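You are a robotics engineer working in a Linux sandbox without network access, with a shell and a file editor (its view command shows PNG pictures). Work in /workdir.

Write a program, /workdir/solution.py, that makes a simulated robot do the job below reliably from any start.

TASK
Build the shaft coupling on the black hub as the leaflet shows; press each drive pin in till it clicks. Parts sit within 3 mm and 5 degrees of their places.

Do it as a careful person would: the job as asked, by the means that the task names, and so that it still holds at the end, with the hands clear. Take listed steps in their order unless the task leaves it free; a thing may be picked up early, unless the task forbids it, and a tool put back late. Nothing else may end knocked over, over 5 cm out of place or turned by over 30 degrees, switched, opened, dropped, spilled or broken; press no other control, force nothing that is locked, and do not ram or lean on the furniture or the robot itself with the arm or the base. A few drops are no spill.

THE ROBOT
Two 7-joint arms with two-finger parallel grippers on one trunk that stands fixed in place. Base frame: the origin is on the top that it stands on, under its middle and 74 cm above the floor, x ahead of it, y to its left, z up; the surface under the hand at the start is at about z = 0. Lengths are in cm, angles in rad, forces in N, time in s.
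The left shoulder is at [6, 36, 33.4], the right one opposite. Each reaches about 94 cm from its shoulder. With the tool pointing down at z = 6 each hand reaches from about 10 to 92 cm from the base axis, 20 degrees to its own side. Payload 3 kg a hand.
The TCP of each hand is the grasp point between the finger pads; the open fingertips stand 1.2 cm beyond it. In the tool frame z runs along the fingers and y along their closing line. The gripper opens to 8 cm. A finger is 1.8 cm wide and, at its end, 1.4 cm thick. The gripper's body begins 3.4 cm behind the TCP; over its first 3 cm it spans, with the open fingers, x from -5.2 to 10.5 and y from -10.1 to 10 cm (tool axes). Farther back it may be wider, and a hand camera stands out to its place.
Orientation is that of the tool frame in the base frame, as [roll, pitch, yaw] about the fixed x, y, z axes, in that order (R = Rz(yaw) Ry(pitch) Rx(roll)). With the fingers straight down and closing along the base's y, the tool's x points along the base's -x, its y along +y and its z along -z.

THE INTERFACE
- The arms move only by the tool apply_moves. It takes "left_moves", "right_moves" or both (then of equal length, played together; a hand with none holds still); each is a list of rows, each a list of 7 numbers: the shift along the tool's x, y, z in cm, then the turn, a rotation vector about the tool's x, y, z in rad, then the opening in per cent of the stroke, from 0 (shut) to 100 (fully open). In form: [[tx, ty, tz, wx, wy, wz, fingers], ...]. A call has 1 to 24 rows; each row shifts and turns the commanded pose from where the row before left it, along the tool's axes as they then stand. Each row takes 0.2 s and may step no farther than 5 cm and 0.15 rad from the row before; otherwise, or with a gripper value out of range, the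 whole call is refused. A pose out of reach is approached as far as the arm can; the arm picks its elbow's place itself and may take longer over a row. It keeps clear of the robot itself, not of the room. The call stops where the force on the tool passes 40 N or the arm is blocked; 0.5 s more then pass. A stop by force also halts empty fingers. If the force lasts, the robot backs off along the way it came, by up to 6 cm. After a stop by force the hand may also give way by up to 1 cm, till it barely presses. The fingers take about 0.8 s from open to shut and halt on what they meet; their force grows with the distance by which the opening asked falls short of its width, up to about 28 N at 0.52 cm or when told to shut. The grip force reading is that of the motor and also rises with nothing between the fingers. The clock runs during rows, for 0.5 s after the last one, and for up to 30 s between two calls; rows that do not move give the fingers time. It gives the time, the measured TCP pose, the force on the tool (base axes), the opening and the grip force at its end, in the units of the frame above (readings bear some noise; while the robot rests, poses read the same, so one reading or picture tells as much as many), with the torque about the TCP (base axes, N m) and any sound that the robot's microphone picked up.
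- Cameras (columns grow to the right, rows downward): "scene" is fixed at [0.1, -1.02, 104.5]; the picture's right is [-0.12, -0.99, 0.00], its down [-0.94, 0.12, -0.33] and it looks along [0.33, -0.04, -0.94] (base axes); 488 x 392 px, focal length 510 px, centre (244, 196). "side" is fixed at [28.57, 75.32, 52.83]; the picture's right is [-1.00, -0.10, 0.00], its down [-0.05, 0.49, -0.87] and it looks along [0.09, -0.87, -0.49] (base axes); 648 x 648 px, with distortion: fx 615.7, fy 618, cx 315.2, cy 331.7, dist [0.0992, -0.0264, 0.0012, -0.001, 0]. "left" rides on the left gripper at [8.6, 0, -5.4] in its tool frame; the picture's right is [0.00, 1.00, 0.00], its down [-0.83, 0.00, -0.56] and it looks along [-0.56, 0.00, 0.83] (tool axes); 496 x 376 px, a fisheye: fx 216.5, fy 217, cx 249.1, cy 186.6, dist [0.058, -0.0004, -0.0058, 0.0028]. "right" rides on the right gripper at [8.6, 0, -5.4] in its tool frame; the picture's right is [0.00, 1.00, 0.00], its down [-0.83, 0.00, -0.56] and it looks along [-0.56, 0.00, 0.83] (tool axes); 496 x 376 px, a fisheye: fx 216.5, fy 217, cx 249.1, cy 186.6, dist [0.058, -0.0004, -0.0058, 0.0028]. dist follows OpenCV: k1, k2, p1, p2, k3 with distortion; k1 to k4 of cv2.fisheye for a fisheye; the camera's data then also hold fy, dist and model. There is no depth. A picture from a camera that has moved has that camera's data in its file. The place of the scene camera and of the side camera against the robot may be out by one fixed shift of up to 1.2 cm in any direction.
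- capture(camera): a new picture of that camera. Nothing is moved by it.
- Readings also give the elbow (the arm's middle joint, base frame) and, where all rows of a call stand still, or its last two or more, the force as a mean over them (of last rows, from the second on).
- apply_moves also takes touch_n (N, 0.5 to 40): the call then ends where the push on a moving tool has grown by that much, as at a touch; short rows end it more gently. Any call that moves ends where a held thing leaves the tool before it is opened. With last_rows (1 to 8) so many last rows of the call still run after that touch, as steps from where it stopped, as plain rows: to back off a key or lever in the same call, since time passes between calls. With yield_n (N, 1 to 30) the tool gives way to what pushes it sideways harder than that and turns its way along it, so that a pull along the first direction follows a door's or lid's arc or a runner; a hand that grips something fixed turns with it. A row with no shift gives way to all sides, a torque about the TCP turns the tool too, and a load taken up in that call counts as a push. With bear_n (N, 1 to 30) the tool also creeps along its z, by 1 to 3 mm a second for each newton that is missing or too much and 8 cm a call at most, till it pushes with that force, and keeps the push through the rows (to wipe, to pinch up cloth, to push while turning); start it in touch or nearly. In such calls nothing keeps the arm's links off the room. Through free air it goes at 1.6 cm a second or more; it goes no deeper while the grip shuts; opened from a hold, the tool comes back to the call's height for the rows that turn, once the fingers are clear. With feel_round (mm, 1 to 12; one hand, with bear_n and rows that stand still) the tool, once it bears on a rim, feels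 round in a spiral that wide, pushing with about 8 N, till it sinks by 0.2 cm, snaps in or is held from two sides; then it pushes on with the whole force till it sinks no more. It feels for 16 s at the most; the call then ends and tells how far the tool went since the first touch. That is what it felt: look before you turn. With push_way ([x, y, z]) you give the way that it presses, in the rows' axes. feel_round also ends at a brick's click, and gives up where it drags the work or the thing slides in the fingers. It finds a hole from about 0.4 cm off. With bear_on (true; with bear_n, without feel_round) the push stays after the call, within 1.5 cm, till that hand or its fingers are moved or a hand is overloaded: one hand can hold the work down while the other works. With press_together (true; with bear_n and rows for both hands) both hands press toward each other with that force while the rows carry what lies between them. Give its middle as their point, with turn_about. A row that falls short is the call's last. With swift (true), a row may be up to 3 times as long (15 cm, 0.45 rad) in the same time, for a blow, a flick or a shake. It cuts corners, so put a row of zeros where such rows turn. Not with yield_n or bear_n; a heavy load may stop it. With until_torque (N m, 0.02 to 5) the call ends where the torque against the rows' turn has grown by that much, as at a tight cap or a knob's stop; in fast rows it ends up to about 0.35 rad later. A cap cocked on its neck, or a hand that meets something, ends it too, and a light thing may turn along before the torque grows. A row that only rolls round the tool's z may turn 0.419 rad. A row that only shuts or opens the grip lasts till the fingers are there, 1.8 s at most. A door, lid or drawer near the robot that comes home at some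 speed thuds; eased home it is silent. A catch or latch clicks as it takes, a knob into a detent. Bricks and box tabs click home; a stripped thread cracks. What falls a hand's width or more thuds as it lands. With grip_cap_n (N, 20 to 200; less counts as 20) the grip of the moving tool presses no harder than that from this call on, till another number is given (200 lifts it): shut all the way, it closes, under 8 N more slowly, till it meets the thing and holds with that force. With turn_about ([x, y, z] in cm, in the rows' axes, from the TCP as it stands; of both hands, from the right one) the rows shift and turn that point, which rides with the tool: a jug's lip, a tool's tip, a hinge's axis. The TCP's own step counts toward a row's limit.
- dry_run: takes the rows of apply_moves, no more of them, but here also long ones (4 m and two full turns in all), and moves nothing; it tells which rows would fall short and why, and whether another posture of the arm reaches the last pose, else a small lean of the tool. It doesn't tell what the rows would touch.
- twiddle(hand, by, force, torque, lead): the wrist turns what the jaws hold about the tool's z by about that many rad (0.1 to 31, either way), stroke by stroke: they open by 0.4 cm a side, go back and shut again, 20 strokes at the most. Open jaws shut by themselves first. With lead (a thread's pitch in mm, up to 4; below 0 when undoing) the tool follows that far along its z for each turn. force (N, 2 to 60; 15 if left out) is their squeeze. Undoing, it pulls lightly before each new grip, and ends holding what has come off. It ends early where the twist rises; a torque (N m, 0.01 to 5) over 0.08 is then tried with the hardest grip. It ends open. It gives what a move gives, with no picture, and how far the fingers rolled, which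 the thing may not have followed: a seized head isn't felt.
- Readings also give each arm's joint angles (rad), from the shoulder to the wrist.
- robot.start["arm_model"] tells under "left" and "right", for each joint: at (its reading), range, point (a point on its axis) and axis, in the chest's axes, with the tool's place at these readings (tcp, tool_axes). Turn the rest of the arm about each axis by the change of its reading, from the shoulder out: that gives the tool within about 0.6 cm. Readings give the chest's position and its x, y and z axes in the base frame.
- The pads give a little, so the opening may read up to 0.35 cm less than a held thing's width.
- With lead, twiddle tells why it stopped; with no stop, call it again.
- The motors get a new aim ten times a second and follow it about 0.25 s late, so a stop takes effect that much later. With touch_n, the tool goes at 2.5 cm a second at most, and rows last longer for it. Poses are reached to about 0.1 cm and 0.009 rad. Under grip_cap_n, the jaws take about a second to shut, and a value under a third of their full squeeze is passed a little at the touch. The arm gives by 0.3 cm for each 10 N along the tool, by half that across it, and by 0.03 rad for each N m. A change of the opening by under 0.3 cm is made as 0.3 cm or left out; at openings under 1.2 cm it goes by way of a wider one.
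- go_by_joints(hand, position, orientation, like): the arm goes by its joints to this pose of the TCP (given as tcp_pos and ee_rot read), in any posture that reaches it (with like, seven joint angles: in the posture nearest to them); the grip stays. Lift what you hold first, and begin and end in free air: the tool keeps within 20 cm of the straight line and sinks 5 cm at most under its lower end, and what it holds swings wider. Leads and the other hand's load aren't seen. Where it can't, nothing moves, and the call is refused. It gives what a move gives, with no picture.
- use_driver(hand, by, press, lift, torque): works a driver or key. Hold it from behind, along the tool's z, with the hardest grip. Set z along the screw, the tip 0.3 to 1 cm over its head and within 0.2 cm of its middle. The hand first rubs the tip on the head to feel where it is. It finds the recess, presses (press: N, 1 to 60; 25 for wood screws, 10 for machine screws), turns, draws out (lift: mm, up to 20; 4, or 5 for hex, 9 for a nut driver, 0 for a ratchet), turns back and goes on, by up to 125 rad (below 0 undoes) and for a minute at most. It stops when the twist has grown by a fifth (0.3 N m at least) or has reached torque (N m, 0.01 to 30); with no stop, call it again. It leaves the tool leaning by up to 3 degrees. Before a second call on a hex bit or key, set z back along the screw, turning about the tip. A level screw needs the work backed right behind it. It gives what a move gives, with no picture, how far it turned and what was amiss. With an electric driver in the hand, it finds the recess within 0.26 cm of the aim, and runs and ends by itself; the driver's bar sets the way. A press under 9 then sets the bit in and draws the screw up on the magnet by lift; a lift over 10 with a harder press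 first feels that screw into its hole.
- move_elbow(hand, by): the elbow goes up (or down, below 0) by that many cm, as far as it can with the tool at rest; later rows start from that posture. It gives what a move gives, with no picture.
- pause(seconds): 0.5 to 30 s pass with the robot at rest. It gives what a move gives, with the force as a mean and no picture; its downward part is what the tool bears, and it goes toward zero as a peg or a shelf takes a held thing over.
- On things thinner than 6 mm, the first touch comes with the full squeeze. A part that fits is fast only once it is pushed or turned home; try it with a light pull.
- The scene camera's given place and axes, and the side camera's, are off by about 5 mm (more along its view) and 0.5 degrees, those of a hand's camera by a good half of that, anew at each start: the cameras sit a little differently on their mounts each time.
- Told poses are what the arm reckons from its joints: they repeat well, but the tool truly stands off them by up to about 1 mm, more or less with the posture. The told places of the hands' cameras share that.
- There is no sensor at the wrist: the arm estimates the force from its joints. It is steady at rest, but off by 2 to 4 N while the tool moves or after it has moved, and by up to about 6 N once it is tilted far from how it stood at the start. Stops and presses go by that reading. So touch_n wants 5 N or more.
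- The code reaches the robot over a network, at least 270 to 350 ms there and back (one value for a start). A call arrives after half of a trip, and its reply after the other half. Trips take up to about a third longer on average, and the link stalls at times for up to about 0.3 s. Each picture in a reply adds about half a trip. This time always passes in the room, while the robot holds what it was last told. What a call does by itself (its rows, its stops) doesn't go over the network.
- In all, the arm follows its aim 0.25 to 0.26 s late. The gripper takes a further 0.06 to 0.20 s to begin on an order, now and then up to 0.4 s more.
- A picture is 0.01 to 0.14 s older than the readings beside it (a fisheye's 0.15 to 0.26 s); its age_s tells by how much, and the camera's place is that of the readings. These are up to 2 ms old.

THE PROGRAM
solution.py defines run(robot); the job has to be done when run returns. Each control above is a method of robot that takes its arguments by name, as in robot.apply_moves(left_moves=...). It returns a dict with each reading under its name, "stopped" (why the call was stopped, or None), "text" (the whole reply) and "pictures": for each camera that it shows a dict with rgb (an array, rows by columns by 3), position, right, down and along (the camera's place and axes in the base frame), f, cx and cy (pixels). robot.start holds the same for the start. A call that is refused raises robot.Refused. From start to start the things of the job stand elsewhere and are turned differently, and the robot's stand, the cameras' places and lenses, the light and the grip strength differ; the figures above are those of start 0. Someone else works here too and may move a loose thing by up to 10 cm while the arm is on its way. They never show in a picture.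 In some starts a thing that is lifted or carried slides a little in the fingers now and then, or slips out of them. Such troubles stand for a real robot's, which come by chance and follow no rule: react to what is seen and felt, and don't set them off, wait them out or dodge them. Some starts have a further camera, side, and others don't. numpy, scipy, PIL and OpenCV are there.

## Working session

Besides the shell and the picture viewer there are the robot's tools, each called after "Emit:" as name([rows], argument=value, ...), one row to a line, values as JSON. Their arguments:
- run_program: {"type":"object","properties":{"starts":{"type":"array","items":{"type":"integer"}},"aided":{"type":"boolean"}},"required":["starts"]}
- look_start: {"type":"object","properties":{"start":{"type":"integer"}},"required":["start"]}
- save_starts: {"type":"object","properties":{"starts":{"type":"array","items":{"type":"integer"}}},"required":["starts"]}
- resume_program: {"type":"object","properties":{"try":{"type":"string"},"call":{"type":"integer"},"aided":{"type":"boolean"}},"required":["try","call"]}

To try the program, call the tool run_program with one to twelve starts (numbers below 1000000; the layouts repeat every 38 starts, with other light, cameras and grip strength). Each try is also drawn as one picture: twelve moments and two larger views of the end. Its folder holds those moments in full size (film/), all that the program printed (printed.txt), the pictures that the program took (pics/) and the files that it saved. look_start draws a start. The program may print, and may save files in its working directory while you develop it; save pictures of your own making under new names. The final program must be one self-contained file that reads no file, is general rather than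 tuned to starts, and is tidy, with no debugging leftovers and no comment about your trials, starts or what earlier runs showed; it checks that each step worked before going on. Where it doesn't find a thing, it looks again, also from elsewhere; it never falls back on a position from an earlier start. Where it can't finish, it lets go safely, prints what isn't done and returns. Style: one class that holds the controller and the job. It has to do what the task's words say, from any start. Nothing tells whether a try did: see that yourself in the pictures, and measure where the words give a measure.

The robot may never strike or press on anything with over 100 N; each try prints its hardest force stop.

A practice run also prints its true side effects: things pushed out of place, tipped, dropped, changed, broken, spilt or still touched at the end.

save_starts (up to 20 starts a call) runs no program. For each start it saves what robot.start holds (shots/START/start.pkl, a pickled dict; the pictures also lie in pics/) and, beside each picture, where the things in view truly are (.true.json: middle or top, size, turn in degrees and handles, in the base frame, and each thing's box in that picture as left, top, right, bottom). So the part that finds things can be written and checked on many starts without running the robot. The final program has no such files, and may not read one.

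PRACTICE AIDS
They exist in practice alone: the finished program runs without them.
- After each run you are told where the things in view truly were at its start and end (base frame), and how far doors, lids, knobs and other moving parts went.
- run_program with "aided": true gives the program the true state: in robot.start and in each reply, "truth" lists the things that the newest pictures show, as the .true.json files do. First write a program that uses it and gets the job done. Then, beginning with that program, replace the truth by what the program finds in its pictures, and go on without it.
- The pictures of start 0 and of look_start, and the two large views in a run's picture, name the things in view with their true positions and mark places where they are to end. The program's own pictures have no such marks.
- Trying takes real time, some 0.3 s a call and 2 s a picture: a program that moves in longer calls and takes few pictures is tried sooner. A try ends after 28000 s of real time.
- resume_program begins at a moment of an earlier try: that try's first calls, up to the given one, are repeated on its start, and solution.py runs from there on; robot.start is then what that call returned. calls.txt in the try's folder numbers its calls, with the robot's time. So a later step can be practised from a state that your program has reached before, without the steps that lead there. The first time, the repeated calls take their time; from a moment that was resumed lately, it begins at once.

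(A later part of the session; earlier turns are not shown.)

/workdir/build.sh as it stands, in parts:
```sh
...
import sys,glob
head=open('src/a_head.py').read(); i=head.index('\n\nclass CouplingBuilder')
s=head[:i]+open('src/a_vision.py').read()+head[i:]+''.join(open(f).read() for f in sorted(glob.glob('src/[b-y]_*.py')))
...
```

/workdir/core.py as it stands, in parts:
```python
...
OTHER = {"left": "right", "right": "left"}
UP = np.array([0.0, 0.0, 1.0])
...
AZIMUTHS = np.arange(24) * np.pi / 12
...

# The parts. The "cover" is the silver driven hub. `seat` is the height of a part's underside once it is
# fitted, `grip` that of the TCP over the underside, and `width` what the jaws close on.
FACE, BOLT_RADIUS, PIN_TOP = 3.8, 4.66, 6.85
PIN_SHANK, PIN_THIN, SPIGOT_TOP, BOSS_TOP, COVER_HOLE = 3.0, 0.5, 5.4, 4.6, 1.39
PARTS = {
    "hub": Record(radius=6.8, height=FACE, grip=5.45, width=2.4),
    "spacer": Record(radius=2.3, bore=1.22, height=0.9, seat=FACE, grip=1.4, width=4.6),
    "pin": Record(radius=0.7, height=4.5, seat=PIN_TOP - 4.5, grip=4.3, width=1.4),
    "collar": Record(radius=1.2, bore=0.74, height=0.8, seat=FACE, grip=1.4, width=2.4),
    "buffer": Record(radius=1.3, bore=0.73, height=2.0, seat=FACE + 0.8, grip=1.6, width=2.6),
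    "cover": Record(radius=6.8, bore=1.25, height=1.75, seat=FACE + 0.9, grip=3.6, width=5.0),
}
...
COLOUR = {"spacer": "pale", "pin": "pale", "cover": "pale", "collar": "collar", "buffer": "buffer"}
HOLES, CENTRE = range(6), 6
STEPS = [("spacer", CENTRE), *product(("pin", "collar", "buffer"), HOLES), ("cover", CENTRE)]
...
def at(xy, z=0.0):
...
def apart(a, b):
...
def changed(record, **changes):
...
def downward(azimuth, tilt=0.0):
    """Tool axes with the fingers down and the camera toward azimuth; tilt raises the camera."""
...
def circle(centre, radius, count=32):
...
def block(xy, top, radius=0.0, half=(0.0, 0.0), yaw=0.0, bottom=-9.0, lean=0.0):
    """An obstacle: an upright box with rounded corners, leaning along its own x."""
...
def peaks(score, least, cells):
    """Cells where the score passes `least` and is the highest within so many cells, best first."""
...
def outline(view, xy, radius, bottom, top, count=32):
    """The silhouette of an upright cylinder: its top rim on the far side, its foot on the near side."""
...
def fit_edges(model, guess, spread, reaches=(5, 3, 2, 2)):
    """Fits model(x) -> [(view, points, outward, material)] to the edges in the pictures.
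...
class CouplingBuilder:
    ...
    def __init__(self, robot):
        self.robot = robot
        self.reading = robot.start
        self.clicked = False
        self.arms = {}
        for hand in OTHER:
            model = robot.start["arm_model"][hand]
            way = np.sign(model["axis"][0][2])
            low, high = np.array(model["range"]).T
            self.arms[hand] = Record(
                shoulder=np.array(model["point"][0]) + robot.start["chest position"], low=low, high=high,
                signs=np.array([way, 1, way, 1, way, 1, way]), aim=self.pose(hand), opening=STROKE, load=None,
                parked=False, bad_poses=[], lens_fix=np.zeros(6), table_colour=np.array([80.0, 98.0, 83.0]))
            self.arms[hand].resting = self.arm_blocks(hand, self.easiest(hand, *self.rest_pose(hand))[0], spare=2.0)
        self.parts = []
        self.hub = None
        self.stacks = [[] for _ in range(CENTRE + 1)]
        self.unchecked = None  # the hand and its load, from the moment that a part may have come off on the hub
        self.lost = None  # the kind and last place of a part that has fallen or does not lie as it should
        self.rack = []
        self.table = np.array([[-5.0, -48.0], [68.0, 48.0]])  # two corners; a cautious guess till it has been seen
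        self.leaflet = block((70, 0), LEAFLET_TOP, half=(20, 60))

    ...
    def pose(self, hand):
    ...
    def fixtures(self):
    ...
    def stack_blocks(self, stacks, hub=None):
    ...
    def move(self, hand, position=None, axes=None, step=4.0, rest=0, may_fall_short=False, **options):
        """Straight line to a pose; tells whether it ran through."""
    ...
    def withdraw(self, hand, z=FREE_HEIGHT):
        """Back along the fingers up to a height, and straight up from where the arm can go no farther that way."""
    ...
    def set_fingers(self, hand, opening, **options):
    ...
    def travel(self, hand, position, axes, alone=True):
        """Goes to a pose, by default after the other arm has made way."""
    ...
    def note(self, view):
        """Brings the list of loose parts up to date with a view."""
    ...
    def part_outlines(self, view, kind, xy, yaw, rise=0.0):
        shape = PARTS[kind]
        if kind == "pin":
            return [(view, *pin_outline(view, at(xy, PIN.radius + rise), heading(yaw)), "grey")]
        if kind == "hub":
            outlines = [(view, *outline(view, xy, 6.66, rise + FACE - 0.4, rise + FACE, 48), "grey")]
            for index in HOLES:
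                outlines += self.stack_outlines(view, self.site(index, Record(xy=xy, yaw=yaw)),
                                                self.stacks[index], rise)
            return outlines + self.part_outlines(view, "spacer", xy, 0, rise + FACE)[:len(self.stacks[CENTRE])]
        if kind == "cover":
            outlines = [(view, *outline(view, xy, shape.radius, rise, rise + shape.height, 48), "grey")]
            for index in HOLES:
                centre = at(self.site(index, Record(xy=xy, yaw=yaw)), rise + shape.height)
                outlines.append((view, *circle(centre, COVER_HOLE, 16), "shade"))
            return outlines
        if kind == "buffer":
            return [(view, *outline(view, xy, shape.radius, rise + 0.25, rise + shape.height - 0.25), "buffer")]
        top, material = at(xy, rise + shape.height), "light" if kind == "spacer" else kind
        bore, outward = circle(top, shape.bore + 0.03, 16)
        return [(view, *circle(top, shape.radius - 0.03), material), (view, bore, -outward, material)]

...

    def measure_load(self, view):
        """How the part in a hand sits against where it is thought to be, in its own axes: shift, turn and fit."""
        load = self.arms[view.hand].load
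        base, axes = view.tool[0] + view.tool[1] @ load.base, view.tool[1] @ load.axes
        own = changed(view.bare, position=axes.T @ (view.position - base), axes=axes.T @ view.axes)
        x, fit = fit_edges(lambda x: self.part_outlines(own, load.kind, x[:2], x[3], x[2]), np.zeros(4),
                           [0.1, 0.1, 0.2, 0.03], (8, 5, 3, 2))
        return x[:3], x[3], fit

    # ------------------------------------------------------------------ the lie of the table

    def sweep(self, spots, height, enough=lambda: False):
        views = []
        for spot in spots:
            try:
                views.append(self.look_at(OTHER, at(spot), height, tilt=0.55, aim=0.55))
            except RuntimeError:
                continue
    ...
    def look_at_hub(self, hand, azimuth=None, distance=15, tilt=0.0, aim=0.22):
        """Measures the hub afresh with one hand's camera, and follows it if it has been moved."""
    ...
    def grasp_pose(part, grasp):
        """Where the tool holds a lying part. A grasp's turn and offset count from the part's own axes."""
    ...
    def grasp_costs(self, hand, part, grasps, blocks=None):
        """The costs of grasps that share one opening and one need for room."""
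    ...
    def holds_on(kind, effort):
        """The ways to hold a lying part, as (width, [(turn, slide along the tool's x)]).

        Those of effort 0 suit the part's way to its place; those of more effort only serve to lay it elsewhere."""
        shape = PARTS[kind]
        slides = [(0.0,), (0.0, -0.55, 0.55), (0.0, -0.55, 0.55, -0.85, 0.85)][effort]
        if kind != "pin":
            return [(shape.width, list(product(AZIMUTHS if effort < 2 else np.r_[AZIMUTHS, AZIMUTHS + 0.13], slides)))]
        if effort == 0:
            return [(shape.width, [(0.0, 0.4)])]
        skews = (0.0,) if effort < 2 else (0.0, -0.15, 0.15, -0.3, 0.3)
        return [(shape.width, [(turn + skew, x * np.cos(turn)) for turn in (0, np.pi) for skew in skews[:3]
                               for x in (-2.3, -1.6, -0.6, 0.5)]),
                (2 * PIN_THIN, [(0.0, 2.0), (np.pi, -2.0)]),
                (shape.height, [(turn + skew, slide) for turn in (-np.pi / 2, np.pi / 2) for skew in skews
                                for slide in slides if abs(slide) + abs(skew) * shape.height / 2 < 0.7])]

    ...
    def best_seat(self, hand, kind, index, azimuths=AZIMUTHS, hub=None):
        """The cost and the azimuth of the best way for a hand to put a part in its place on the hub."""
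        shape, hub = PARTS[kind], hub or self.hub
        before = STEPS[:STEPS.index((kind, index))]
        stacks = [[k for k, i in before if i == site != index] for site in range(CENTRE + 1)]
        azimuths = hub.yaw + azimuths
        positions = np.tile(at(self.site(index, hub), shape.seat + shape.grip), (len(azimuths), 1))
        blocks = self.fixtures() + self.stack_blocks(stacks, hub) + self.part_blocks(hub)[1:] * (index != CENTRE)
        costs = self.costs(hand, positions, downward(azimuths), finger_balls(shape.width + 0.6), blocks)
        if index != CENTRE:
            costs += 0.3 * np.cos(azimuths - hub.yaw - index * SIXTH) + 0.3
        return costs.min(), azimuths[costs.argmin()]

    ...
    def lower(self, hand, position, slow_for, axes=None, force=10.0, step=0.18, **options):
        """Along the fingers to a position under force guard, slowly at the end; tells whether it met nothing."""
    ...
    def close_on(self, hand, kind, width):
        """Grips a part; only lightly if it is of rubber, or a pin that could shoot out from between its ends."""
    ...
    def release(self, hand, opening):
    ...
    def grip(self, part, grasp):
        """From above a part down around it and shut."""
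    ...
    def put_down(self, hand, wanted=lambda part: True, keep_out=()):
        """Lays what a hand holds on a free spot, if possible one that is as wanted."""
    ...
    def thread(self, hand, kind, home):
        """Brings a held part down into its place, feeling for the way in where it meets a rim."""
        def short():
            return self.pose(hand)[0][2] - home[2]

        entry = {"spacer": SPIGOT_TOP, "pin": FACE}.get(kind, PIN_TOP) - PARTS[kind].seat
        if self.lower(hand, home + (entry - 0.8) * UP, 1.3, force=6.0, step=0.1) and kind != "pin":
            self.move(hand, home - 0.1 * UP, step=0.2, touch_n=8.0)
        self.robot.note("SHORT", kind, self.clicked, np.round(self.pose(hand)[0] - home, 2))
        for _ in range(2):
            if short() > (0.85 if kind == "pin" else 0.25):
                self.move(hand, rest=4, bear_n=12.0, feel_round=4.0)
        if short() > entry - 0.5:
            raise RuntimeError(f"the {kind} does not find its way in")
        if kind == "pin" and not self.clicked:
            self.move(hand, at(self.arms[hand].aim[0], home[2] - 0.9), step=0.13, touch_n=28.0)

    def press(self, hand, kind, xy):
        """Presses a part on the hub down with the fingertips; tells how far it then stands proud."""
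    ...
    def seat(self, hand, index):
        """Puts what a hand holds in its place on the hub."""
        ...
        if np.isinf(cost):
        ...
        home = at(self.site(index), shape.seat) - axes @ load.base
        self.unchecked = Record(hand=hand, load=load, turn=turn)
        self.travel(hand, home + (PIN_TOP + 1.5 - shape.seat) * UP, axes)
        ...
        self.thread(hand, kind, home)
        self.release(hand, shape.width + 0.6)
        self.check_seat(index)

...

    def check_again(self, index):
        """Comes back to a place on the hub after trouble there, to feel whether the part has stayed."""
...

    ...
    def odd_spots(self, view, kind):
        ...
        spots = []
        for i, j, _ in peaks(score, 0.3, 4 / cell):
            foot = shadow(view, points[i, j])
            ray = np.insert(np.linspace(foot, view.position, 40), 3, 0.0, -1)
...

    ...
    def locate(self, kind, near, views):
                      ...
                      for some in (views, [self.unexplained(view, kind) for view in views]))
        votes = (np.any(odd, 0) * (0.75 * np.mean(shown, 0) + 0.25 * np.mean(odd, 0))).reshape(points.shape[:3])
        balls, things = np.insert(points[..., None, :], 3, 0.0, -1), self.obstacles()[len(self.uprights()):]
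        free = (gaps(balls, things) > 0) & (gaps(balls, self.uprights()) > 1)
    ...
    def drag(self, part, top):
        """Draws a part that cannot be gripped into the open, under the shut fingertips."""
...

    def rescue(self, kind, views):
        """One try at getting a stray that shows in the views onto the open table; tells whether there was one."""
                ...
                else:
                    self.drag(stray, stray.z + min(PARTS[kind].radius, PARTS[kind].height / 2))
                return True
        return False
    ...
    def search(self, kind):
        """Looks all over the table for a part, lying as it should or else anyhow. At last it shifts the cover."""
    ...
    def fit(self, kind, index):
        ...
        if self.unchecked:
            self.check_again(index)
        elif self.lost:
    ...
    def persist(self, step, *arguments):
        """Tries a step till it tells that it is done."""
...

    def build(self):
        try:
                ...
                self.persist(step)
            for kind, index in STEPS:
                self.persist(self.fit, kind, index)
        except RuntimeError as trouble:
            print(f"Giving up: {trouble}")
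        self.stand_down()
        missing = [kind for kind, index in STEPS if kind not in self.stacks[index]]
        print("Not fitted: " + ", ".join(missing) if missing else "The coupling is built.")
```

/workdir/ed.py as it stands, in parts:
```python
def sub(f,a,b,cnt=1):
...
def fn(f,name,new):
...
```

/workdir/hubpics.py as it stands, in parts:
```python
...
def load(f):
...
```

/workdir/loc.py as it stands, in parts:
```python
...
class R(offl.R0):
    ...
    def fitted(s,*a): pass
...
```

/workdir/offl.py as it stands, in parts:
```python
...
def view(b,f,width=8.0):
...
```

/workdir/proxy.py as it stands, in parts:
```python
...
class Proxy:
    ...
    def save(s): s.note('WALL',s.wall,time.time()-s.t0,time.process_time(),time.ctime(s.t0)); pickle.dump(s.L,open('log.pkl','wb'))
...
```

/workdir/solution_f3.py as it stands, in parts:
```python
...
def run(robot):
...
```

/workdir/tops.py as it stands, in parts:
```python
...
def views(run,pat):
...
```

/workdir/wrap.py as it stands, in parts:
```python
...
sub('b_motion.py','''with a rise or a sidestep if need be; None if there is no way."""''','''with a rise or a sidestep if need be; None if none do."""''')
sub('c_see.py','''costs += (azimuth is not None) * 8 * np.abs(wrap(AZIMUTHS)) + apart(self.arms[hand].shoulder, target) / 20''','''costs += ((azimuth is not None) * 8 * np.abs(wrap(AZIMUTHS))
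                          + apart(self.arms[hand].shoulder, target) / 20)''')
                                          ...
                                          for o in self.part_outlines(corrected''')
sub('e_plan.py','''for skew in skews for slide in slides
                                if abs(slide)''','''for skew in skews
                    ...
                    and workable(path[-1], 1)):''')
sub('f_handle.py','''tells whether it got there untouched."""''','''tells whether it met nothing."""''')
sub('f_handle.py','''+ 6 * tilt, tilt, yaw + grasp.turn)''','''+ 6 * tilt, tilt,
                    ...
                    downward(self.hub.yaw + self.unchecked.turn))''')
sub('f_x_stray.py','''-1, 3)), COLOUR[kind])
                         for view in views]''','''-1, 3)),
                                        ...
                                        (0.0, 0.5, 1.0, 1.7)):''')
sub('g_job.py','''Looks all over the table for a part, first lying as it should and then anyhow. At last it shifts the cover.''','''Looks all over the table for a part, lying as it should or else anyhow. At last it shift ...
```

```bash
cd /workdir; python3 - <<'E'
import numpy as np
A=np.load('dev.npy')
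# cols: 0 buffer,1-2 dev,3 fit,4 t,5-6 went,7-9 load shift,10 left,11 run
print('run hand n | went x y (mean, sd) | load x y z mean (sd y) | t')
M=[]
for r in np.unique(A[:,11]):
    for h in(0,1):
        a=A[(A[:,11]==r)&(A[:,10]==h)]
        if len(a)<2: continue
        print(int(r),h,len(a),'|',a[:,5:7].mean(0).round(2),a[:,5:7].std(0).round(2),'|',a[:,7:10].mean(0).round(2),a[:,8].std().round(2),'|',a[:,4].mean().round(1))
        M.append([*a[:,5:10].mean(0),len(a)])
M=np.array(M); print(np.corrcoef(M[:,:5].T).round(2))
for k in(0,1):
    a=A[A[:,0]==k]
    for tgt,cols in((5,[7,9,1]),(6,[8,2])):
        X=np.c_[a[:,cols],np.ones(len(a))]; w=np.linalg.lstsq(X,a[:,tgt],rcond=None)[0]; print(k,tgt,w.round(2),'rms',np.sqrt((a[:,tgt]**2).mean()).round(3),'->',(a[:,tgt]-X@w).std().round(3))
E
```

```text
run hand n | went x y (mean, sd) | load x y z mean (sd y) | t
147 0 2 | [-0.11  0.02] [0.14 0.05] | [0.09 0.05 0.17] 0.0 | 2.9
147 1 10 | [-0.06 -0.04] [0.08 0.06] | [-0.07  0.05  0.19] 0.07 | 4.4
148 0 7 | [-0.02  0.01] [0.07 0.15] | [-0.06  0.04  0.06] 0.11 | 4.9
148 1 5 | [-0.06 -0.  ] [0.1  0.02] | [-0.11  0.02  0.15] 0.04 | 4.3
149 0 7 | [ 0.04 -0.09] [0.11 0.09] | [-0.06  0.03  0.11] 0.05 | 5.0
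149 1 5 | [-0.02 -0.01] [0.05 0.06] | [-0.09  0.02  0.16] 0.05 | 3.2
150 0 5 | [-0.04 -0.  ] [0.07 0.03] | [-0.08  0.02  0.07] 0.06 | 4.1
150 1 7 | [-0.04 -0.01] [0.05 0.09] | [-0.07 -0.03  0.13] 0.05 | 4.6
151 0 5 | [-0.09  0.03] [0.08 0.03] | [-0.1  -0.05  0.14] 0.01 | 2.9
151 1 7 | [-0.02 -0.02] [0.04 0.07] | [-0.08  0.08  0.09] 0.05 | 3.8
152 0 2 | [-0.03  0.  ] [0.02 0.05] | [0.04 0.   0.1 ] 0.08 | 2.2
152 1 10 | [-0.04 -0.02] [0.06 0.04] | [-0.13  0.06  0.22] 0.06 | 4.8
154 0 3 | [-0.05 -0.04] [0.13 0.06] | [-0.    0.04  0.14] 0.08 | 2.7
154 1 9 | [ 0.02 -0.03] [0.11 0.05] | [-0.1   0.    0.15] 0.04 | 3.9
155 0 8 | [-0.01 -0.04] [0.15 0.1 ] | [-0.08  0.09  0.08] 0.07 | 5.2
155 1 4 | [-0.03  0.05] [0.02 0.08] | [-0.1  -0.03  0.08] 0.05 | 3.1
156 0 6 | [-0.01  0.14] [0.09 0.26] | [-0.03 -0.06  0.12] 0.07 | 6.0
156 1 6 | [-0.01 -0.02] [0.04 0.04] | [-0.09  0.01  0.18] 0.06 | 4.8
157 0 7 | [0.05 0.  ] [0.11 0.16] | [-0.12  0.08  0.09] 0.13 | 9.1
157 1 5 | [-0.05 -0.01] [0.07 0.04] | [-0.1   0.03  0.2 ] 0.04 | 4.9
158 0 7 | [-0.05 -0.05] [0.09 0.07] | [-0.04  0.07  0.14] 0.08 | 3.4
158 1 5 | [-0.01 -0.01] [0.05 0.05] | [-0.13  0.03  0.16] 0.03 | 3.6
173 0 4 | [-0.04  0.02] [0.03 0.02] | [-0.09 -0.05  0.16] 0.04 | 0.0
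173 1 8 | [-0.05  0.01] [0.05 0.06] | [-0.09 -0.01  0.09] 0.07 | 5.0
[[ 1.   -0.18 -0.38  0.16 -0.32]
 [-0.18  1.    0.11 -0.62 -0.18]
 [-0.38  0.11  1.    0.05 -0.1 ]
 [ 0.16 -0.62  0.05  1.   -0.01]
 [-0.32 -0.18 -0.1  -0.01  1.  ]]
0 5 [-0.66 -0.65  0.07  0.03] rms 0.108 -> 0.081
0 6 [-0.53  0.69  0.01] rms 0.072 -> 0.058
1 5 [-0.26 -0.29  0.07 -0.03] rms 0.077 -> 0.059
1 6 [-0.81 -0.22  0.01] rms 0.124 -> 0.105
```

```bash
cd /workdir; cat tops.py | head -40; cat > dev2.py <<'E'
import glob,re,numpy as np,core as c,tops
from multiprocessing import Pool
def ml(b,view,sp):
    load = b.arms[view.hand].load
    base, axes = view.tool[0] + view.tool[1] @ load.base, view.tool[1] @ load.axes
    own = c.changed(view.bare, position=axes.T @ (view.position - base), axes=axes.T @ view.axes)
    x, fit = c.fit_edges(lambda x: b.part_outlines(own, load.kind, x[:2], x[3], x[2]), np.zeros(4),sp, (8, 5, 3, 2))
    return [*(load.axes@x[:3]),fit]
def job(run):
    L=open(f'runs/{run}/out.txt').read().split('\n'); rows=[]
    for e,b,v in tops.views(run,'seat/look_at_hub'):
      try:
        load=b.arms[e['hand']].load
        if load.kind not in('collar','buffer','spacer'): continue
        k0=next(k for k,l in enumerate(L) if l.startswith(f"{e['n']} ")); k=next(j for j in range(k0,len(L)) if L[j].startswith('SHORT'))
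        if k-k0>14 or any('PIC' in l for l in L[k0+1:k]): continue
        short=np.array(re.search(r'\[(.*?)\]',L[k]).group(1).split(),float); j=k+1
        while 'thread' in L[j]: j+=1
        P=lambda s:np.array(re.search(r'\[(.*?)\]',s).group(1).split(','),float)
        t=float(L[j-1].split()[1])-float(L[k-1].split()[1]) if j>k+1 else 0
        went=v.tool[1].T@(P(L[j-1])-P(L[k-1])+short)
        rows.append([['collar','buffer','spacer'].index(load.kind),t,j-k-1,*went,*ml(b,v,[.1,.1,.2,.03]),*ml(b,v,[.1,.1,.001,.03]),int(run[:3]),int(run.split('start')[1]),e['n']])
      except Exception as x: pass
    return rows
if __name__=='__main__':
    with Pool(6) as p: R=p.map(job,[f.split('/')[1] for f in sorted(glob.glob('runs/02[1347]_*/log.pkl')+glob.glob('runs/033_*/log.pkl'))])
    np.save('dev2.npy',np.array([x for r in R for x in r],float))
E
time python3 dev2.py; cat > dev3.py <<'E'
import numpy as np
np.set_printoptions(suppress=True,linewidth=200)
A=np.load('dev2.npy'); print(A.shape)
# 0 kind 1 t 2 nfeel 3-5 went 6-8 free shift 9 fit 10-12 fixed shift 13 fit
for k in range(3):
    a=A[A[:,0]==k]; ok=a[:,5]>-0.3
    print('kind',k,len(a),'fit',np.percentile(a[:,13],[2,10,50]).round(2),'shift mean',a[:,10:12].mean(0).round(3),'sd',a[:,10:12].std(0).round(3),'went mean',a[ok,3:5].mean(0).round(3))
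    for tgt,cols in((3,[6,8]),(3,[10]),(4,[7]),(4,[11])):
        X=np.c_[a[ok][:,cols],np.ones(ok.sum())]; w=np.linalg.lstsq(X,a[ok,tgt],rcond=None)[0]; print('  ',tgt,cols,w.round(2),'rms',np.sqrt((a[ok,tgt]**2).mean()).round(3),'->',(a[ok,tgt]-X@w).std().round(3))
    d=np.hypot(*(a[:,10:12]-a[:,10:12].mean(0)).T)
    for lo,hi in((0,.05),(.05,.1),(.1,.15),(.15,.2),(.2,9)):
        m=(d>=lo)&(d<hi); print('   d',lo,m.sum(),'felt',(a[m,2]>0).mean().round(2),'two',(a[m,2]>1).mean().round(2),'t',a[m,1].mean().round(1),'high',(a[m,5]<-.8).sum())
    print(a[a[:,5]<-0.8][:,[1,3,4,5,10,11,13,14,15,16]].round(2))
E
python3 dev3.py
```

```text
import pickle,sys,numpy as np,cv2,core as c,offl
from scipy.spatial.transform import Rotation
sys.modules['solution']=c
def views(run,pat):
    log=pickle.load(open(f'runs/{run}/log.pkl','rb'))
    for e in log:
        if pat not in e['who']: continue
        b=offl.builder(); vars(b).update(e['state']); h=e['hand']
        b.reading=dict(b.reading); b.reading[h+'_tcp_pos']=e['pose'][0]; b.reading[h+'_ee_rot']=Rotation.from_matrix(e['pose'][1]).as_euler('xyz'); b.reading[h+'_width']=e['opening']
        pic=dict(e['pic']); pic['rgb']=cv2.imdecode(pic['png'],1)
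        yield e,b,b.view_of(h,pic)
if __name__=='__main__':
  for run in sys.argv[1:]:
    for e,b,v in views(run,'seat/look_at_hub'):
        if not all(b.stacks[:6]) or len(b.stacks[2])>2: continue
        hub=b.measure([v],b.hub); out=[]
        for i in range(6):
            s=b.site(i,hub)
            x,fit=c.fit_edges(lambda x:[(v,*c.circle(c.at(x,hub.rise+c.PIN_TOP-0.08),c.PIN.radius-0.03,16),'light')],s,[.2,.2],(4,3,2))
            d=(c.turn_z(-hub.yaw-i*c.SIXTH)@c.at(x-s))[:2]*10
            out.append(f'({d[0]:4.1f},{d[1]:4.1f}){fit:.1f}')
        print(e['n'],e['hand'][0],hub.xy.round(2),round(np.degrees(hub.yaw),1),round(hub.rise,2),'az',round(np.degrees(c.wrap(c.azimuth_of(v.tool[1])-hub.yaw))/60),*out)
    print()
(533, 17)
kind 0 155 fit [0.28 0.35 0.54] shift mean [0.111 0.04 ] sd [0.176 0.112] went mean [-0.014 -0.024]
   3 [6, 8] [-0.72 -0.82  0.06] rms 0.17 -> 0.115
   3 [10] [-0.72  0.07] rms 0.17 -> 0.114
   4 [7] [-0.72  0.  ] rms 0.133 -> 0.105
   4 [11] [-0.7  0. ] rms 0.133 -> 0.106
   d 0 4 felt 1.0 two 0.0 t 6.1 high 0
   d 0.05 18 felt 1.0 two 0.06 t 6.5 high 0
   d 0.1 30 felt 1.0 two 0.1 t 7.3 high 0
   d 0.15 34 felt 1.0 two 0.0 t 5.6 high 0
   d 0.2 69 felt 1.0 two 0.13 t 7.6 high 3
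[[ 21.3    0.05   0.1   -2.47   0.46   0.21   0.57  21.    29.   363.  ]
 [ 12.5    0.1    0.01  -1.77  -0.14   0.03   0.62  23.    72.   513.  ]
 [ 23.5   -0.06  -0.28  -2.26   0.3    0.18   0.76  24.   103.   420.  ]]
kind 1 345 fit [0.39 0.45 0.51] shift mean [0.067 0.021] sd [0.115 0.085] went mean [-0.038 -0.021]
   3 [6, 8] [-0.38 -0.48 -0.  ] rms 0.094 -> 0.07
   3 [10] [-0.47 -0.01] rms 0.094 -> 0.07
   4 [7] [-0.6  -0.01] rms 0.088 -> 0.067
   4 [11] [-0.63 -0.01] rms 0.088 -> 0.067
   d 0 45 felt 1.0 two 0.04 t 5.8 high 0
   d 0.05 98 felt 1.0 two 0.14 t 6.5 high 0
   d 0.1 80 felt 1.0 two 0.15 t 6.7 high 2
   d 0.15 75 felt 1.0 two 0.25 t 7.5 high 1
   d 0.2 47 felt 1.0 two 0.49 t 10.2 high 5
[[  8.7    0.01  -0.09  -0.96   0.16   0.13   0.56  21.    15.   452.  ]
 [ 12.2   -0.19  -0.17  -0.88   0.18  -0.04   0.52  23.    56.   977.  ]
 [ 16.4    0.14  -0.36  -1.13   0.29   0.08   0.53  23.    72.   604.  ]
 [ 16.7   -0.02  -0.25  -1.15   0.38   0.02   0.56  23.    72.   648.  ]
 [ 20.6    0.01  -0.37  -1.21   0.33   0.     0.38  24.   110.   565.  ]
 [ 12.     0.05  -0.27  -1.15   0.25  -0.     0.52  27.   124.   533.  ]
 [ 19.7   -0.14   0.18  -0.96   0.31   0.03   0.5   27.   132.   508.  ]
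 [ 20.7    0.1    0.7   -1.15   0.22  -0.12   0.53  33.   156.   503.  ]]
kind 2 33 fit [0.32 0.37 0.55] shift mean [0.045 0.054] sd [0.142 0.089] went mean [ 0.048 -0.045]
   3 [6, 8] [-0.88 -0.91  0.09] rms 0.164 -> 0.1
   3 [10] [-0.86  0.1 ] rms 0.164 -> 0.101
   4 [7] [-0.57 -0.01] rms 0.148 -> 0.131
   4 [11] [-0.58 -0.01] rms 0.148 -> 0.131
   d 0 2 felt 1.0 two 0.0 t 18.2 high 0
   d 0.05 8 felt 1.0 two 0.0 t 6.6 high 0
   d 0.1 8 felt 1.0 two 0.0 t 4.6 high 0
   d 0.15 5 felt 1.0 two 0.2 t 6.0 high 0
   d 0.2 10 felt 1.0 two 0.2 t 5.8 high 0
[]
real	0m29.070s
user	0m50.896s
sys	0m2.453s
```

```bash
cd /workdir; cat > dev4.py <<'E'
import glob,re,pickle,numpy as np,core as c,tops,dev2
from multiprocessing import Pool
def job(run):
    L=open(f'runs/{run}/out.txt').read().split('\n'); rows=[]
    for e,b,v in tops.views(run,'seat/look_at_hub'):
        load=b.arms[e['hand']].load
        if not load or load.kind not in('collar','buffer','spacer') or not e['truth']: continue
        k0=next(k for k,l in enumerate(L) if l.startswith(f"{e['n']} ")); k=next((j for j in range(k0,len(L)) if L[j].startswith('SHORT')),None)
        if k is None or k-k0>14 or any('PIC' in l for l in L[k0+1:k]): continue
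        short=np.array(re.search(r'\[(.*?)\]',L[k]).group(1).split(),float); j=k+1
        while 'thread' in L[j]: j+=1
        P=lambda s:np.array(re.search(r'\[(.*?)\]',s).group(1).split(','),float)
        try:
            t=float(L[j-1].split()[1])-float(L[k-1].split()[1]) if j>k+1 else 0
            went=v.tool[1].T@(P(L[j-1])-P(L[k-1])+short if j>k+1 else short)
        except Exception: continue
        p,R=v.tool; T=min((t for t in e['truth'] if load.kind in t['name']),key=lambda t:np.linalg.norm(t['centre']-p),default=None)
        if T is None or np.linalg.norm(T['centre']-p)>3: tr=[np.nan]*4
        else: tr=[*(R.T@(T['centre']-p)-load.base-load.axes[:,2]*c.PARTS[load.kind].height/2),T['tilt']]
        rows.append([['collar','buffer','spacer'].index(load.kind),t,j-k-1,*went,*dev2.ml(b,v,[.1,.1,.2,.03]),*dev2.ml(b,v,[.1,.1,.001,.03]),int(run[:3]),int(run.split('start')[1]),e['n'],*tr])
    return rows
if __name__=='__main__':
    with Pool(6) as p: R=p.map(job,[f.split('/')[1] for f in sorted(glob.glob('runs/02[01347]_*/log.pkl')+glob.glob('runs/033_*/log.pkl'))])
    np.save('dev4.npy',np.array([x for r in R for x in r],float))
E
time python3 dev4.py; cat > dev5.py <<'E'
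import numpy as np
np.set_printoptions(suppress=True,linewidth=200)
A=np.load('dev4.npy'); print(A.shape,np.unique(A[:,14],return_counts=True),np.isfinite(A[:,17]).sum())
A=A[np.isfinite(A[:,17])]
def reg(a,tgt,cols):
    X=np.c_[a[:,cols],np.ones(len(a))]; w=np.linalg.lstsq(X,a[:,tgt],rcond=None)[0]; print('  ',tgt,cols,w.round(2),'rms',np.sqrt((a[:,tgt]**2).mean()).round(3),'->',(a[:,tgt]-X@w).std().round(3))
for k in range(3):
    a=A[A[:,0]==k]; print('kind',k,len(a),'true mean',a[:,17:21].mean(0).round(2),'sd',a[:,17:21].std(0).round(3),'max tilt',np.sort(a[:,20])[-5:])
    reg(a,17,[10]); reg(a,18,[11]); reg(a,10,[17,19]); reg(a,19,[6,8])
    ok=a[a[:,5]>-.3]; reg(ok,3,[17]); reg(ok,4,[18]); reg(ok,3,[10]); reg(ok,4,[11])
    print(a[(a[:,5]<-0.8)|(np.abs(a[:,17:20]).max(1)>.33)][:,[1,3,4,5,10,11,13,17,18,19,20,14,15,16]].round(2))
E
python3 dev5.py
```

```text
(430, 21) (array([20., 21., 23.]), array([150, 157, 123])) 430
kind 0 198 true mean [-0.01 -0.    0.    3.71] sd [ 0.091  0.048  0.048 25.315] max tilt [  1. 180. 180. 180. 180.]
   17 [10] [ 0.32 -0.06] rms 0.092 -> 0.081
   18 [11] [ 0.02 -0.01] rms 0.048 -> 0.048
   10 [17, 19] [0.69 0.65 0.15] rms 0.193 -> 0.111
   19 [6, 8] [ 0.01  0.13 -0.01] rms 0.048 -> 0.047
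   3 [17] [-0.5  -0.03] rms 0.11 -> 0.096
   4 [18] [ 0.23 -0.02] rms 0.111 -> 0.108
   3 [10] [-0.52  0.05] rms 0.11 -> 0.084
   4 [11] [-0.58 -0.  ] rms 0.111 -> 0.094
[[ 21.3    0.05   0.1   -2.47   0.46   0.21   0.57   0.11   0.06  -0.     0.    21.    29.   363.  ]
 [ 12.5    0.1    0.01  -1.77  -0.14   0.03   0.62  -0.08  -0.12  -0.04   0.    23.    72.   513.  ]]
kind 1 195 true mean [ 0.04  0.   -0.03  2.87] sd [ 0.093  0.05   0.045 22.102] max tilt [  2.   2. 179. 180. 180.]
   17 [10] [0.44 0.01] rms 0.102 -> 0.077
   18 [11] [-0.03  0.  ] rms 0.05 -> 0.05
   10 [17, 19] [0.72 0.45 0.05] rms 0.134 -> 0.096
   19 [6, 8] [ 0.15  0.06 -0.02] rms 0.054 -> 0.045
   3 [17] [-0.35 -0.02] rms 0.093 -> 0.083
   4 [18] [ 0.21 -0.02] rms 0.089 -> 0.086
   3 [10] [-0.47 -0.  ] rms 0.093 -> 0.073
   4 [11] [-0.63 -0.01] rms 0.089 -> 0.069
[[  14.1     0.01   -0.43   -1.29    0.29    0.02    0.51    0.23   -0.05    0.01    0.     20.      1.    506.  ]
 [  19.      0.19   -0.37   -1.38    0.29    0.05    0.48    0.17    0.     -0.08    0.     20.      1.    549.  ]
 [   8.7     0.01   -0.09   -0.96    0.16    0.13    0.56    0.06   -0.03    0.03    0.     21.     15.    452.  ]
 [  12.2    -0.19   -0.17   -0.88    0.18   -0.04    0.52    0.17   -0.     -0.11    0.     23.     56.    977.  ]
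 [  16.4     0.14   -0.36   -1.13    0.29    0.08    0.53    0.08    0.09   -0.04    0.     23.     72.    604.  ]
 [  16.7    -0.02   -0.25   -1.15    0.38    0.02    0.56    0.19    0.08   -0.05    0.     23.     72.    648.  ]
 [   5.5    -0.01    0.01    0.03    0.13   -0.06    0.51    0.36   -0.07   -0.08    0.     23.     72.   1064.  ]]
kind 2 37 true mean [-0.06  0.01  0.01  0.03] sd [0.091 0.048 0.04  0.162] max tilt [0. 0. 0. 0. 1.]
   17 [10] [ 0.35 -0.08] rms 0.109 -> 0.075
   18 [11] [0.05 0.01] rms 0.049 -> 0.048
   10 [17, 19] [0.86 0.9  0.09] rms 0.154 -> 0.115
   19 [6, 8] [0.13 0.06 0.01] rms 0.042 -> 0.038
   3 [17] [-0.88  0.  ] rms 0.135 -> 0.093
   4 [18] [ 0.24 -0.  ] rms 0.125 -> 0.125
   3 [10] [-0.74  0.1 ] rms 0.135 -> 0.065
   4 [11] [-0.65  0.02] rms 0.125 -> 0.11
[[ 9.1   0.07 -0.15 -0.92 -0.11  0.07  0.37 -0.14  0.    0.06  0.   20.   27.   85.  ]]
real	0m28.742s
user	0m51.480s
sys	0m1.863s
```

```bash
cd /workdir; cat > dev6.py <<'E'
import glob,re,pickle,numpy as np,core as c,tops,dev2
from multiprocessing import Pool
def variants(b,view):
    load=b.arms[view.hand].load; s=c.PARTS[load.kind]; k=load.kind
    base, axes = view.tool[0] + view.tool[1] @ load.base, view.tool[1] @ load.axes
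    own = c.changed(view.bare, position=axes.T @ (view.position - base), axes=axes.T @ view.axes)
    mat={'spacer':'grey'}.get(k,k); e=0.25 if k=='buffer' else 0.04
    sil=lambda x:[(own,*c.outline(own,x,s.radius,e,s.height-e),mat)]
    def bore(x):
        p,o=c.circle(c.at(x,s.height),s.bore+0.03,16); return [(own,p,-o,'light' if k!='collar' else k)]
    out=[]
    for m in (lambda x:b.part_outlines(own,k,x,0,0),sil,lambda x:sil(x)+bore(x),bore):
        x,fit=c.fit_edges(m,np.zeros(2),[.1,.1],(8,5,3,2)); out+=[*(load.axes@c.at(x))[:2],fit]
    return out
def job(run):
    L=open(f'runs/{run}/out.txt').read().split('\n'); rows=[]
    for e,b,v in tops.views(run,'seat/look_at_hub'):
        load=b.arms[e['hand']].load
        if not load or load.kind not in('collar','buffer','spacer'): continue
        k0=next(k for k,l in enumerate(L) if l.startswith(f"{e['n']} ")); k=next((j for j in range(k0,len(L)) if L[j].startswith('SHORT')),None)
        if k is None or k-k0>14 or any('PIC' in l for l in L[k0+1:k]): continue
        short=np.array(re.search(r'\[(.*?)\]',L[k]).group(1).split(),float); j=k+1
        while 'thread' in L[j]: j+=1
        P=lambda s:np.array(re.search(r'\[(.*?)\]',s).group(1).split(','),float)
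        try:
            t=float(L[j-1].split()[1])-float(L[k-1].split()[1]) if j>k+1 else 0
            went=v.tool[1].T@(P(L[j-1])-P(L[k-1])+short if j>k+1 else short)
        except Exception: continue
        rows.append([['collar','buffer','spacer'].index(load.kind),t,j-k-1,*went,*variants(b,v),int(run[:3]),int(run.split('start')[1]),e['n']])
    return rows
if __name__=='__main__':
    with Pool(6) as p: R=p.map(job,[f.split('/')[1] for f in sorted(glob.glob('runs/02[01347]_*/log.pkl')+glob.glob('runs/033_*/log.pkl'))])
    A=np.array([x for r in R for x in r],float); np.save('dev6.npy',A); np.set_printoptions(suppress=True,linewidth=200)
    for k in range(3):
        a=A[A[:,0]==k]; ok=a[a[:,5]>-.3]; print('kind',k,len(a),'rms',np.sqrt((ok[:,3:5]**2).mean(0)).round(3))
        for m in range(4):
            o=f'  m{m} fit {np.percentile(a[:,8+3*m],[2,10,50]).round(2)}'
            for d in(0,1):
                X=np.c_[ok[:,6+3*m+d],np.ones(len(ok))]; w=np.linalg.lstsq(X,ok[:,3+d],rcond=None)[0]; o+=f' | {w.round(2)} {(ok[:,3+d]-X@w).std():.3f} at .6: {np.sqrt(((ok[:,3+d]+.6*X[:,0])**2).mean()):.3f} max {np.abs(a[:,6+3*m+d]).max():.2f}'
            print(o)
E
time python3 dev6.py
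```

```text
kind 0 414 rms [0.114 0.099]
  m0 fit [0.24 0.34 0.55] | [-0.55  0.05] 0.085 at .6: 0.101 max 0.48 | [-0.54  0.  ] 0.082 at .6: 0.083 max 0.28
  m1 fit [0.   0.31 0.68] | [-0.43 -0.03] 0.095 at .6: 0.103 max 0.57 | [-0.45 -0.  ] 0.087 at .6: 0.088 max 0.39
  m2 fit [0.15 0.36 0.57] | [-0.57 -0.02] 0.083 at .6: 0.085 max 0.51 | [-0.59  0.  ] 0.079 at .6: 0.079 max 0.26
  m3 fit [0.15 0.35 0.62] | [-0.53  0.02] 0.086 at .6: 0.092 max 0.56 | [-0.55 -0.  ] 0.082 at .6: 0.082 max 0.27
kind 1 411 rms [0.095 0.089]
  m0 fit [0.4  0.45 0.5 ] | [-0.45 -0.01] 0.072 at .6: 0.074 max 0.39 | [-0.63 -0.01] 0.068 at .6: 0.069 max 0.26
  m1 fit [0.4  0.45 0.5 ] | [-0.45 -0.01] 0.072 at .6: 0.074 max 0.39 | [-0.63 -0.01] 0.068 at .6: 0.069 max 0.26
  m2 fit [0.27 0.3  0.34] | [-0.45 -0.01] 0.072 at .6: 0.074 max 0.43 | [-0.63 -0.01] 0.068 at .6: 0.069 max 0.26
  m3 fit [0. 0. 0.] | [ 0.   -0.04] 0.087 at .6: 0.095 max 0.00 | [ 0.   -0.02] 0.086 at .6: 0.089 max 0.00
kind 2 73 rms [0.125 0.112]
  m0 fit [0.3  0.33 0.5 ] | [-0.69  0.08] 0.080 at .6: 0.112 max 0.38 | [-0.62  0.01] 0.095 at .6: 0.096 max 0.25
  m1 fit [0.57 0.69 0.87] | [-0.75  0.05] 0.078 at .6: 0.095 max 0.32 | [-0.62  0.01] 0.094 at .6: 0.095 max 0.25
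  m2 fit [0.55 0.62 0.75] | [-0.74  0.06] 0.078 at .6: 0.096 max 0.32 | [-0.61  0.01] 0.095 at .6: 0.095 max 0.24
  m3 fit [0.39 0.57 0.73] | [-0.69  0.08] 0.080 at .6: 0.107 max 0.34 | [-0.61  0.01] 0.095 at .6: 0.096 max 0.26
real	0m46.525s
user	1m26.614s
sys	0m1.478s
```

```bash
cd /workdir; cp -r src src_v10; python3 - <<'E'
from ed import *
# in-hand measure for every ring
fn('c_see.py','measure_load','''
    def measure_load(self, view):
        """How the part in a hand sits against where it is thought to be, in its own axes: shift, turn and fit."""
        load = self.arms[view.hand].load
        base, axes = view.tool[0] + view.tool[1] @ load.base, view.tool[1] @ load.axes
        own = changed(view.bare, position=axes.T @ (view.position - base), axes=axes.T @ view.axes)

        def outlines(x):
            edges, shape = self.part_outlines(own, load.kind, x[:2], x[3], x[2]), PARTS[load.kind]
            if load.kind == "collar":  # seen so slantwise, its wall is as bright as its top
                edges[0] = (own, *outline(own, x[:2], shape.radius, 0.04, shape.height - 0.04), "collar")
            return edges

        x, fit = fit_edges(outlines, np.zeros(4), [0.1, 0.1, 0.2 if load.kind == "cover" else 0.001, 0.03],
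                           (8, 5, 3, 2))
        return x[:3], x[3], fit
''')
sub('f_handle.py','''        if kind == "cover":
            shift, twist, fit = self.measure_load(view)
            self.robot.note("INHAND", kind, np.round(load.base, 2), np.round(load.axes @ shift, 2), round(twist, 3), round(fit, 2))
            if fit < 0.25:
                raise RuntimeError("the cover does not sit in the hand as it should")
            load.base, turn = load.base + load.axes @ shift, turn - twist
''','''        if kind != "pin":
            shift, twist, fit = self.measure_load(view)
            self.robot.note("INHAND", kind, np.round(load.base, 2), np.round(load.axes @ shift, 2), round(twist, 3), round(fit, 2))
            if kind == "cover" and fit < 0.25:
                raise RuntimeError("the cover does not sit in the hand as it should")
            trust = 1.0 if kind == "cover" else 0.55 * (fit > 0.15)  # a small ring's picture is as unsure as its grasp
            load.base, turn = load.base + trust * load.axes @ shift, turn - trust * twist
''')
# do not let go of a ring that only perches
sub('a_head.py','''# The parts. The "cover" is the silver driven hub. `seat` is the height of a part's underside once it is
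# fitted, `grip` that of the TCP over the underside, and `width` what the jaws close on.''','''# The parts. The "cover" is the silver driven hub. `seat` is the height of a part's underside once it is
# fitted, `grip` that of the TCP over the underside, and `width` what the jaws close on. A part that is
# more than `perch` short of its seat could fall off if it were let go.''')
sub('a_head.py','seat=FACE, grip=1.4, width=4.6)','seat=FACE, perch=0.8, grip=1.4, width=4.6)')
sub('a_head.py','seat=PIN_TOP - 4.5, grip','seat=PIN_TOP - 4.5, perch=0.95, grip')
sub('a_head.py','seat=FACE, grip=1.4, width=2.4)','seat=FACE, perch=0.7, grip=1.4, width=2.4)')
sub('a_head.py','seat=FACE + 0.8, grip','seat=FACE + 0.8, perch=1.0, grip')
sub('a_head.py','seat=FACE + 0.9, grip','seat=FACE + 0.9, perch=1.65, grip')
sub('f_handle.py','if short() > entry - 0.5:','if short() > PARTS[kind].perch:')
sub('a_head.py','''self.unchecked = None  # the hand and its load, from the moment that a part may have come off on the hub''','''self.unchecked = None  # the hand, its load and its place, while a part may have come off on the hub''')
sub('f_handle.py','self.unchecked = Record(hand=hand, load=load, turn=turn)','self.unchecked = Record(hand=hand, load=load, index=index, turn=turn, regrips=0)')
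sub('f_handle.py','''        self.release(hand, shape.width + 0.6)
        self.check_seat(index)''','''        self.release(hand, shape.width + 0.6)
        self.check_seat()''')
fn('f_handle.py','check_seat','''
    def check_seat(self):
        """Makes sure of the part under the hand by its click or by touch. One that stays proud is taken off again."""
        hand, load, index = self.unchecked.hand, self.unchecked.load, self.unchecked.index
        kind, shape = load.kind, PARTS[load.kind]
        position, axes = self.pose(hand)
        xy = self.site(index) + axes[:2, 1] * (axes[:2, 1] @ (position[:2] - self.site(index)))
        proud = 0.0 if kind == "pin" and self.clicked else self.press(hand, kind, xy)
        self.robot.note("SHOWS", kind, index, self.clicked, round(proud, 2), self.robot.fitted(kind, self.site(index)))
        if (self.clicked or abs(proud) < 0.15) if kind == "pin" else abs(proud) < 0.4:
            self.stacks[index].append(kind)
        elif proud > 0 and self.unchecked.regrips < 2:
            self.unchecked.regrips += 1
            self.set_fingers(hand, shape.width + 1.2)
            self.lower(hand, at(xy, shape.seat + shape.grip + proud - 0.1), 0.5)
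            self.close_on(hand, kind, shape.width)
            self.arms[hand].load = load
            self.withdraw(hand, PIN_TOP + 1.5 + shape.grip)
            raise RuntimeError(f"the {kind} does not go home")
        else:
            self.lost = self.lost or Record(kind=kind, xy=xy)
        self.unchecked = None
        self.withdraw(hand)
''')
fn('f_handle.py','check_again','''
    def check_again(self):
        """Comes back to a place on the hub after trouble there, to feel whether the part has stayed."""
        hand, shape = self.unchecked.hand, PARTS[self.unchecked.load.kind]
        self.look_at_hub(hand, self.hub.yaw + self.unchecked.turn, 18)
        self.travel(hand, at(self.site(self.unchecked.index), PIN_TOP + 2.5 + shape.grip),
                    downward(self.hub.yaw + self.unchecked.turn))
        self.clicked = False
        self.check_seat()
''')
sub('g_job.py','self.check_again(index)','self.check_again()')
sub('g_job.py','''            for kind, index in STEPS:
                self.persist(self.fit, kind, index)
''','''            for _ in range(2 * len(STEPS)):
                if self.undone():
                    self.persist(self.fit, *self.undone()[0])
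''')
sub('g_job.py','''        missing = [kind for kind, index in STEPS if kind not in self.stacks[index]]
        print("Not fitted: " + ", ".join(missing) if missing else "The coupling is built.")''','''        missing = ", ".join(kind for kind, _ in self.undone())
        print(f"Not fitted: {missing}" if missing else "The coupling is built.")''')
sub('g_job.py','''    def build(self):''','''    def undone(self):
        return [(kind, index) for kind, index in STEPS if kind not in self.stacks[index]]

    def build(self):''')
sub('e_plan.py','''        stacks = [[k for k, i in before if i == site != index] for site in range(CENTRE + 1)]''','''        stacks = [[k for k, i in STEPS if i == site != index and ((k, i) in before or k in stack)]
                  for site, stack in enumerate(self.stacks)]''')
# strays
sub('f_x_stray.py','''        for i, j, _ in peaks(score, 0.3, 4 / cell):
''','''        if COLOUR[kind] != "pale":  # on the hub little may show of a ring, and nothing else there has its colour
            score *= 1 + 2 * (np.linalg.norm(points[..., :2] - self.hub.xy, axis=-1) < PARTS["hub"].radius + 1)
        for i, j, _ in peaks(score, 0.3, 4 / cell):
''')
sub('f_x_stray.py','''        votes = (np.any(odd, 0) * (0.75 * np.mean(shown, 0) + 0.25 * np.mean(odd, 0))).reshape(points.shape[:3])
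''','''        seen = odd if COLOUR[kind] == "pale" else shown  # a ring may show in front of its like, but so may glare
        votes = (np.any(odd, 0) * (0.75 * np.mean(seen, 0) + 0.25 * np.mean(odd, 0))).reshape(points.shape[:3])
''')
sub('f_x_stray.py','''    def rescue(self, kind, views):''','''    def take_off(self, stray):
        """Takes a fitted ring that wedges a stray off its pin again; tells whether a hand could get at one."""
        kind, shape = stray.kind, PARTS[stray.kind]
        beside = block(stray.xy, stray.z + shape.radius, shape.radius)
        options = []
        for index, hand in product(HOLES, OTHER):
            ring = Record(kind=kind, xy=self.site(index), yaw=self.hub.yaw)
            if kind != "pin" and self.stacks[index][-1:] == [kind] and apart(ring.xy, stray.xy) < 2 * shape.radius + 0.8:
                others = [stack * (k != index) for k, stack in enumerate(self.stacks)]
                grasps = [Record(hand=hand, turn=turn, tilt=0.0, width=shape.width, opening=shape.width + 0.7, room=0.5,
                                 offset=(shape.seat + shape.grip) * UP) for turn in AZIMUTHS]
                costs = self.grasp_costs(hand, ring, grasps, self.fixtures() + self.stack_blocks(others) + [beside])
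                options.append((costs.min(), index, hand, grasps[costs.argmin()]))
        cost, index, hand, grasp = min(options, key=lambda option: option[0], default=[np.inf] * 4)
        if np.isinf(cost):
            return False
        self.robot.note("TAKE OFF", kind, index, hand, round(grasp.turn, 2), round(cost, 1))
        self.look_at_hub(hand, self.hub.yaw + grasp.turn)
        ring = Record(kind=kind, xy=self.site(index), yaw=self.hub.yaw)
        position, axes = self.grasp_pose(ring, grasp)
        self.travel(hand, position + 5.5 * UP, axes)
        self.grip(ring, grasp)
        self.stacks[index].pop()
        self.arms[hand].load = Record(kind=kind, base=shape.grip * UP, axes=axes.T,
                                      grasp=changed(grasp, offset=shape.grip * UP))
        self.unchecked = Record(hand=hand, load=self.arms[hand].load, index=index, turn=grasp.turn, regrips=0)
        self.move(hand, at(position, PIN_TOP + 1.5 + shape.grip), step=0.3)
        self.put_down(hand)
        return True

    def rescue(self, kind, views):''')
sub('f_x_stray.py','''                else:
                    self.drag(stray,''','''                elif not self.take_off(stray):
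                    self.drag(stray,''')
E
./build.sh; awk 'length>120' core.py | grep -v robot.note; python3 det.py 2>&1 | tail -60
```

```text
            if kind != "pin" and self.stacks[index][-1:] == [kind] and apart(ring.xy, stray.xy) < 2 * shape.radius + 0.8:
329 [35. -1. 19.] [] 1
350 [36. -1. 22.] [([27.8, -5.0], 0.94)] 1
366 [36. -1. 21.] [([27.8, -5.1], 0.97)] 1
384 [35. -1. 18.] [([27.8, -4.9], 1.0)] 2
399 [ 45. -14.  40.] [] 0
403 [ 28. -42.  40.] [] 0
405 [ 20. -14.  40.] [([29.5, -3.6], 0.29)] 1
408 [20. 14. 40.] [] 0
410 [45. 14. 40.] [] 0
417 [32. -3. 32.] [([28.4, -4.5], 0.07)] 0
419 [34. -8. 32.] [([28.6, -4.1], 0.17)] 1
421 [14. -8. 32.] [([30.5, -3.9], 0.48)] 1
426 [ 24. -26.  32.] [] 0
428 [ 44. -28.  32.] [] 0
440 [34.  8. 32.] [] 0
442 [14.  8. 32.] [] 0
447 [24. 26. 32.] [] 0
461 [32. -3. 21.] [([28.7, -4.5], 0.09)] 0
464 [26. -9. 19.] [([29.7, -3.4], 0.58)] 1
466 [37. -6. 19.] [([27.4, -3.8], 0.19)] 1
468 [29.  3. 19.] [([29.1, -6.0], 0.2)] 1
470 [ 35. -29.  27.] [] 0
617 [23. 11. 21.] [] 1
635 [23. 11. 19.] [] 1
678 [23. 11. 19.] [([15.7, 7.6], 1.0)] 2
702 [19. 11. 19.] [([16.7, 8.1], 0.55)] 2
716 [ 45. -14.  40.] [([13.4, 9.9], 0.04)] 0
722 [ 20. -14.  40.] [] 0
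725 [20. 14. 40.] [([17.0, 8.1], 0.35)] 1
727 [45. 14. 40.] [([15.1, 8.4], 0.21)] 1
731 [28. 42. 40.] [] 0
733 [20.  7. 32.] [([16.8, 8.5], 0.55)] 1
736 [34. -8. 32.] [([15.5, 9.6], 0.16)] 1
738 [14. -8. 32.] [] 0
741 [  2. -18.  32.] [] 0
757 [34.  8. 32.] [([15.5, 8.7], 0.46)] 1
759 [14.  8. 32.] [([17.5, 8.5], 0.62)] 1
762 [ 2. 18. 32.] [] 0
764 [24. 26. 32.] [] 0
766 [44. 28. 32.] [] 0
778 [17.  7. 21.] [([17.4, 8.6], 0.71)] 1
780 [15. 15. 19.] [([17.9, 6.6], 0.43)] 1
783 [12.  3. 19.] [([19.2, 9.9], 0.54)] 1
785 [24.  7. 19.] [([15.1, 8.9], 0.64)] 1
```

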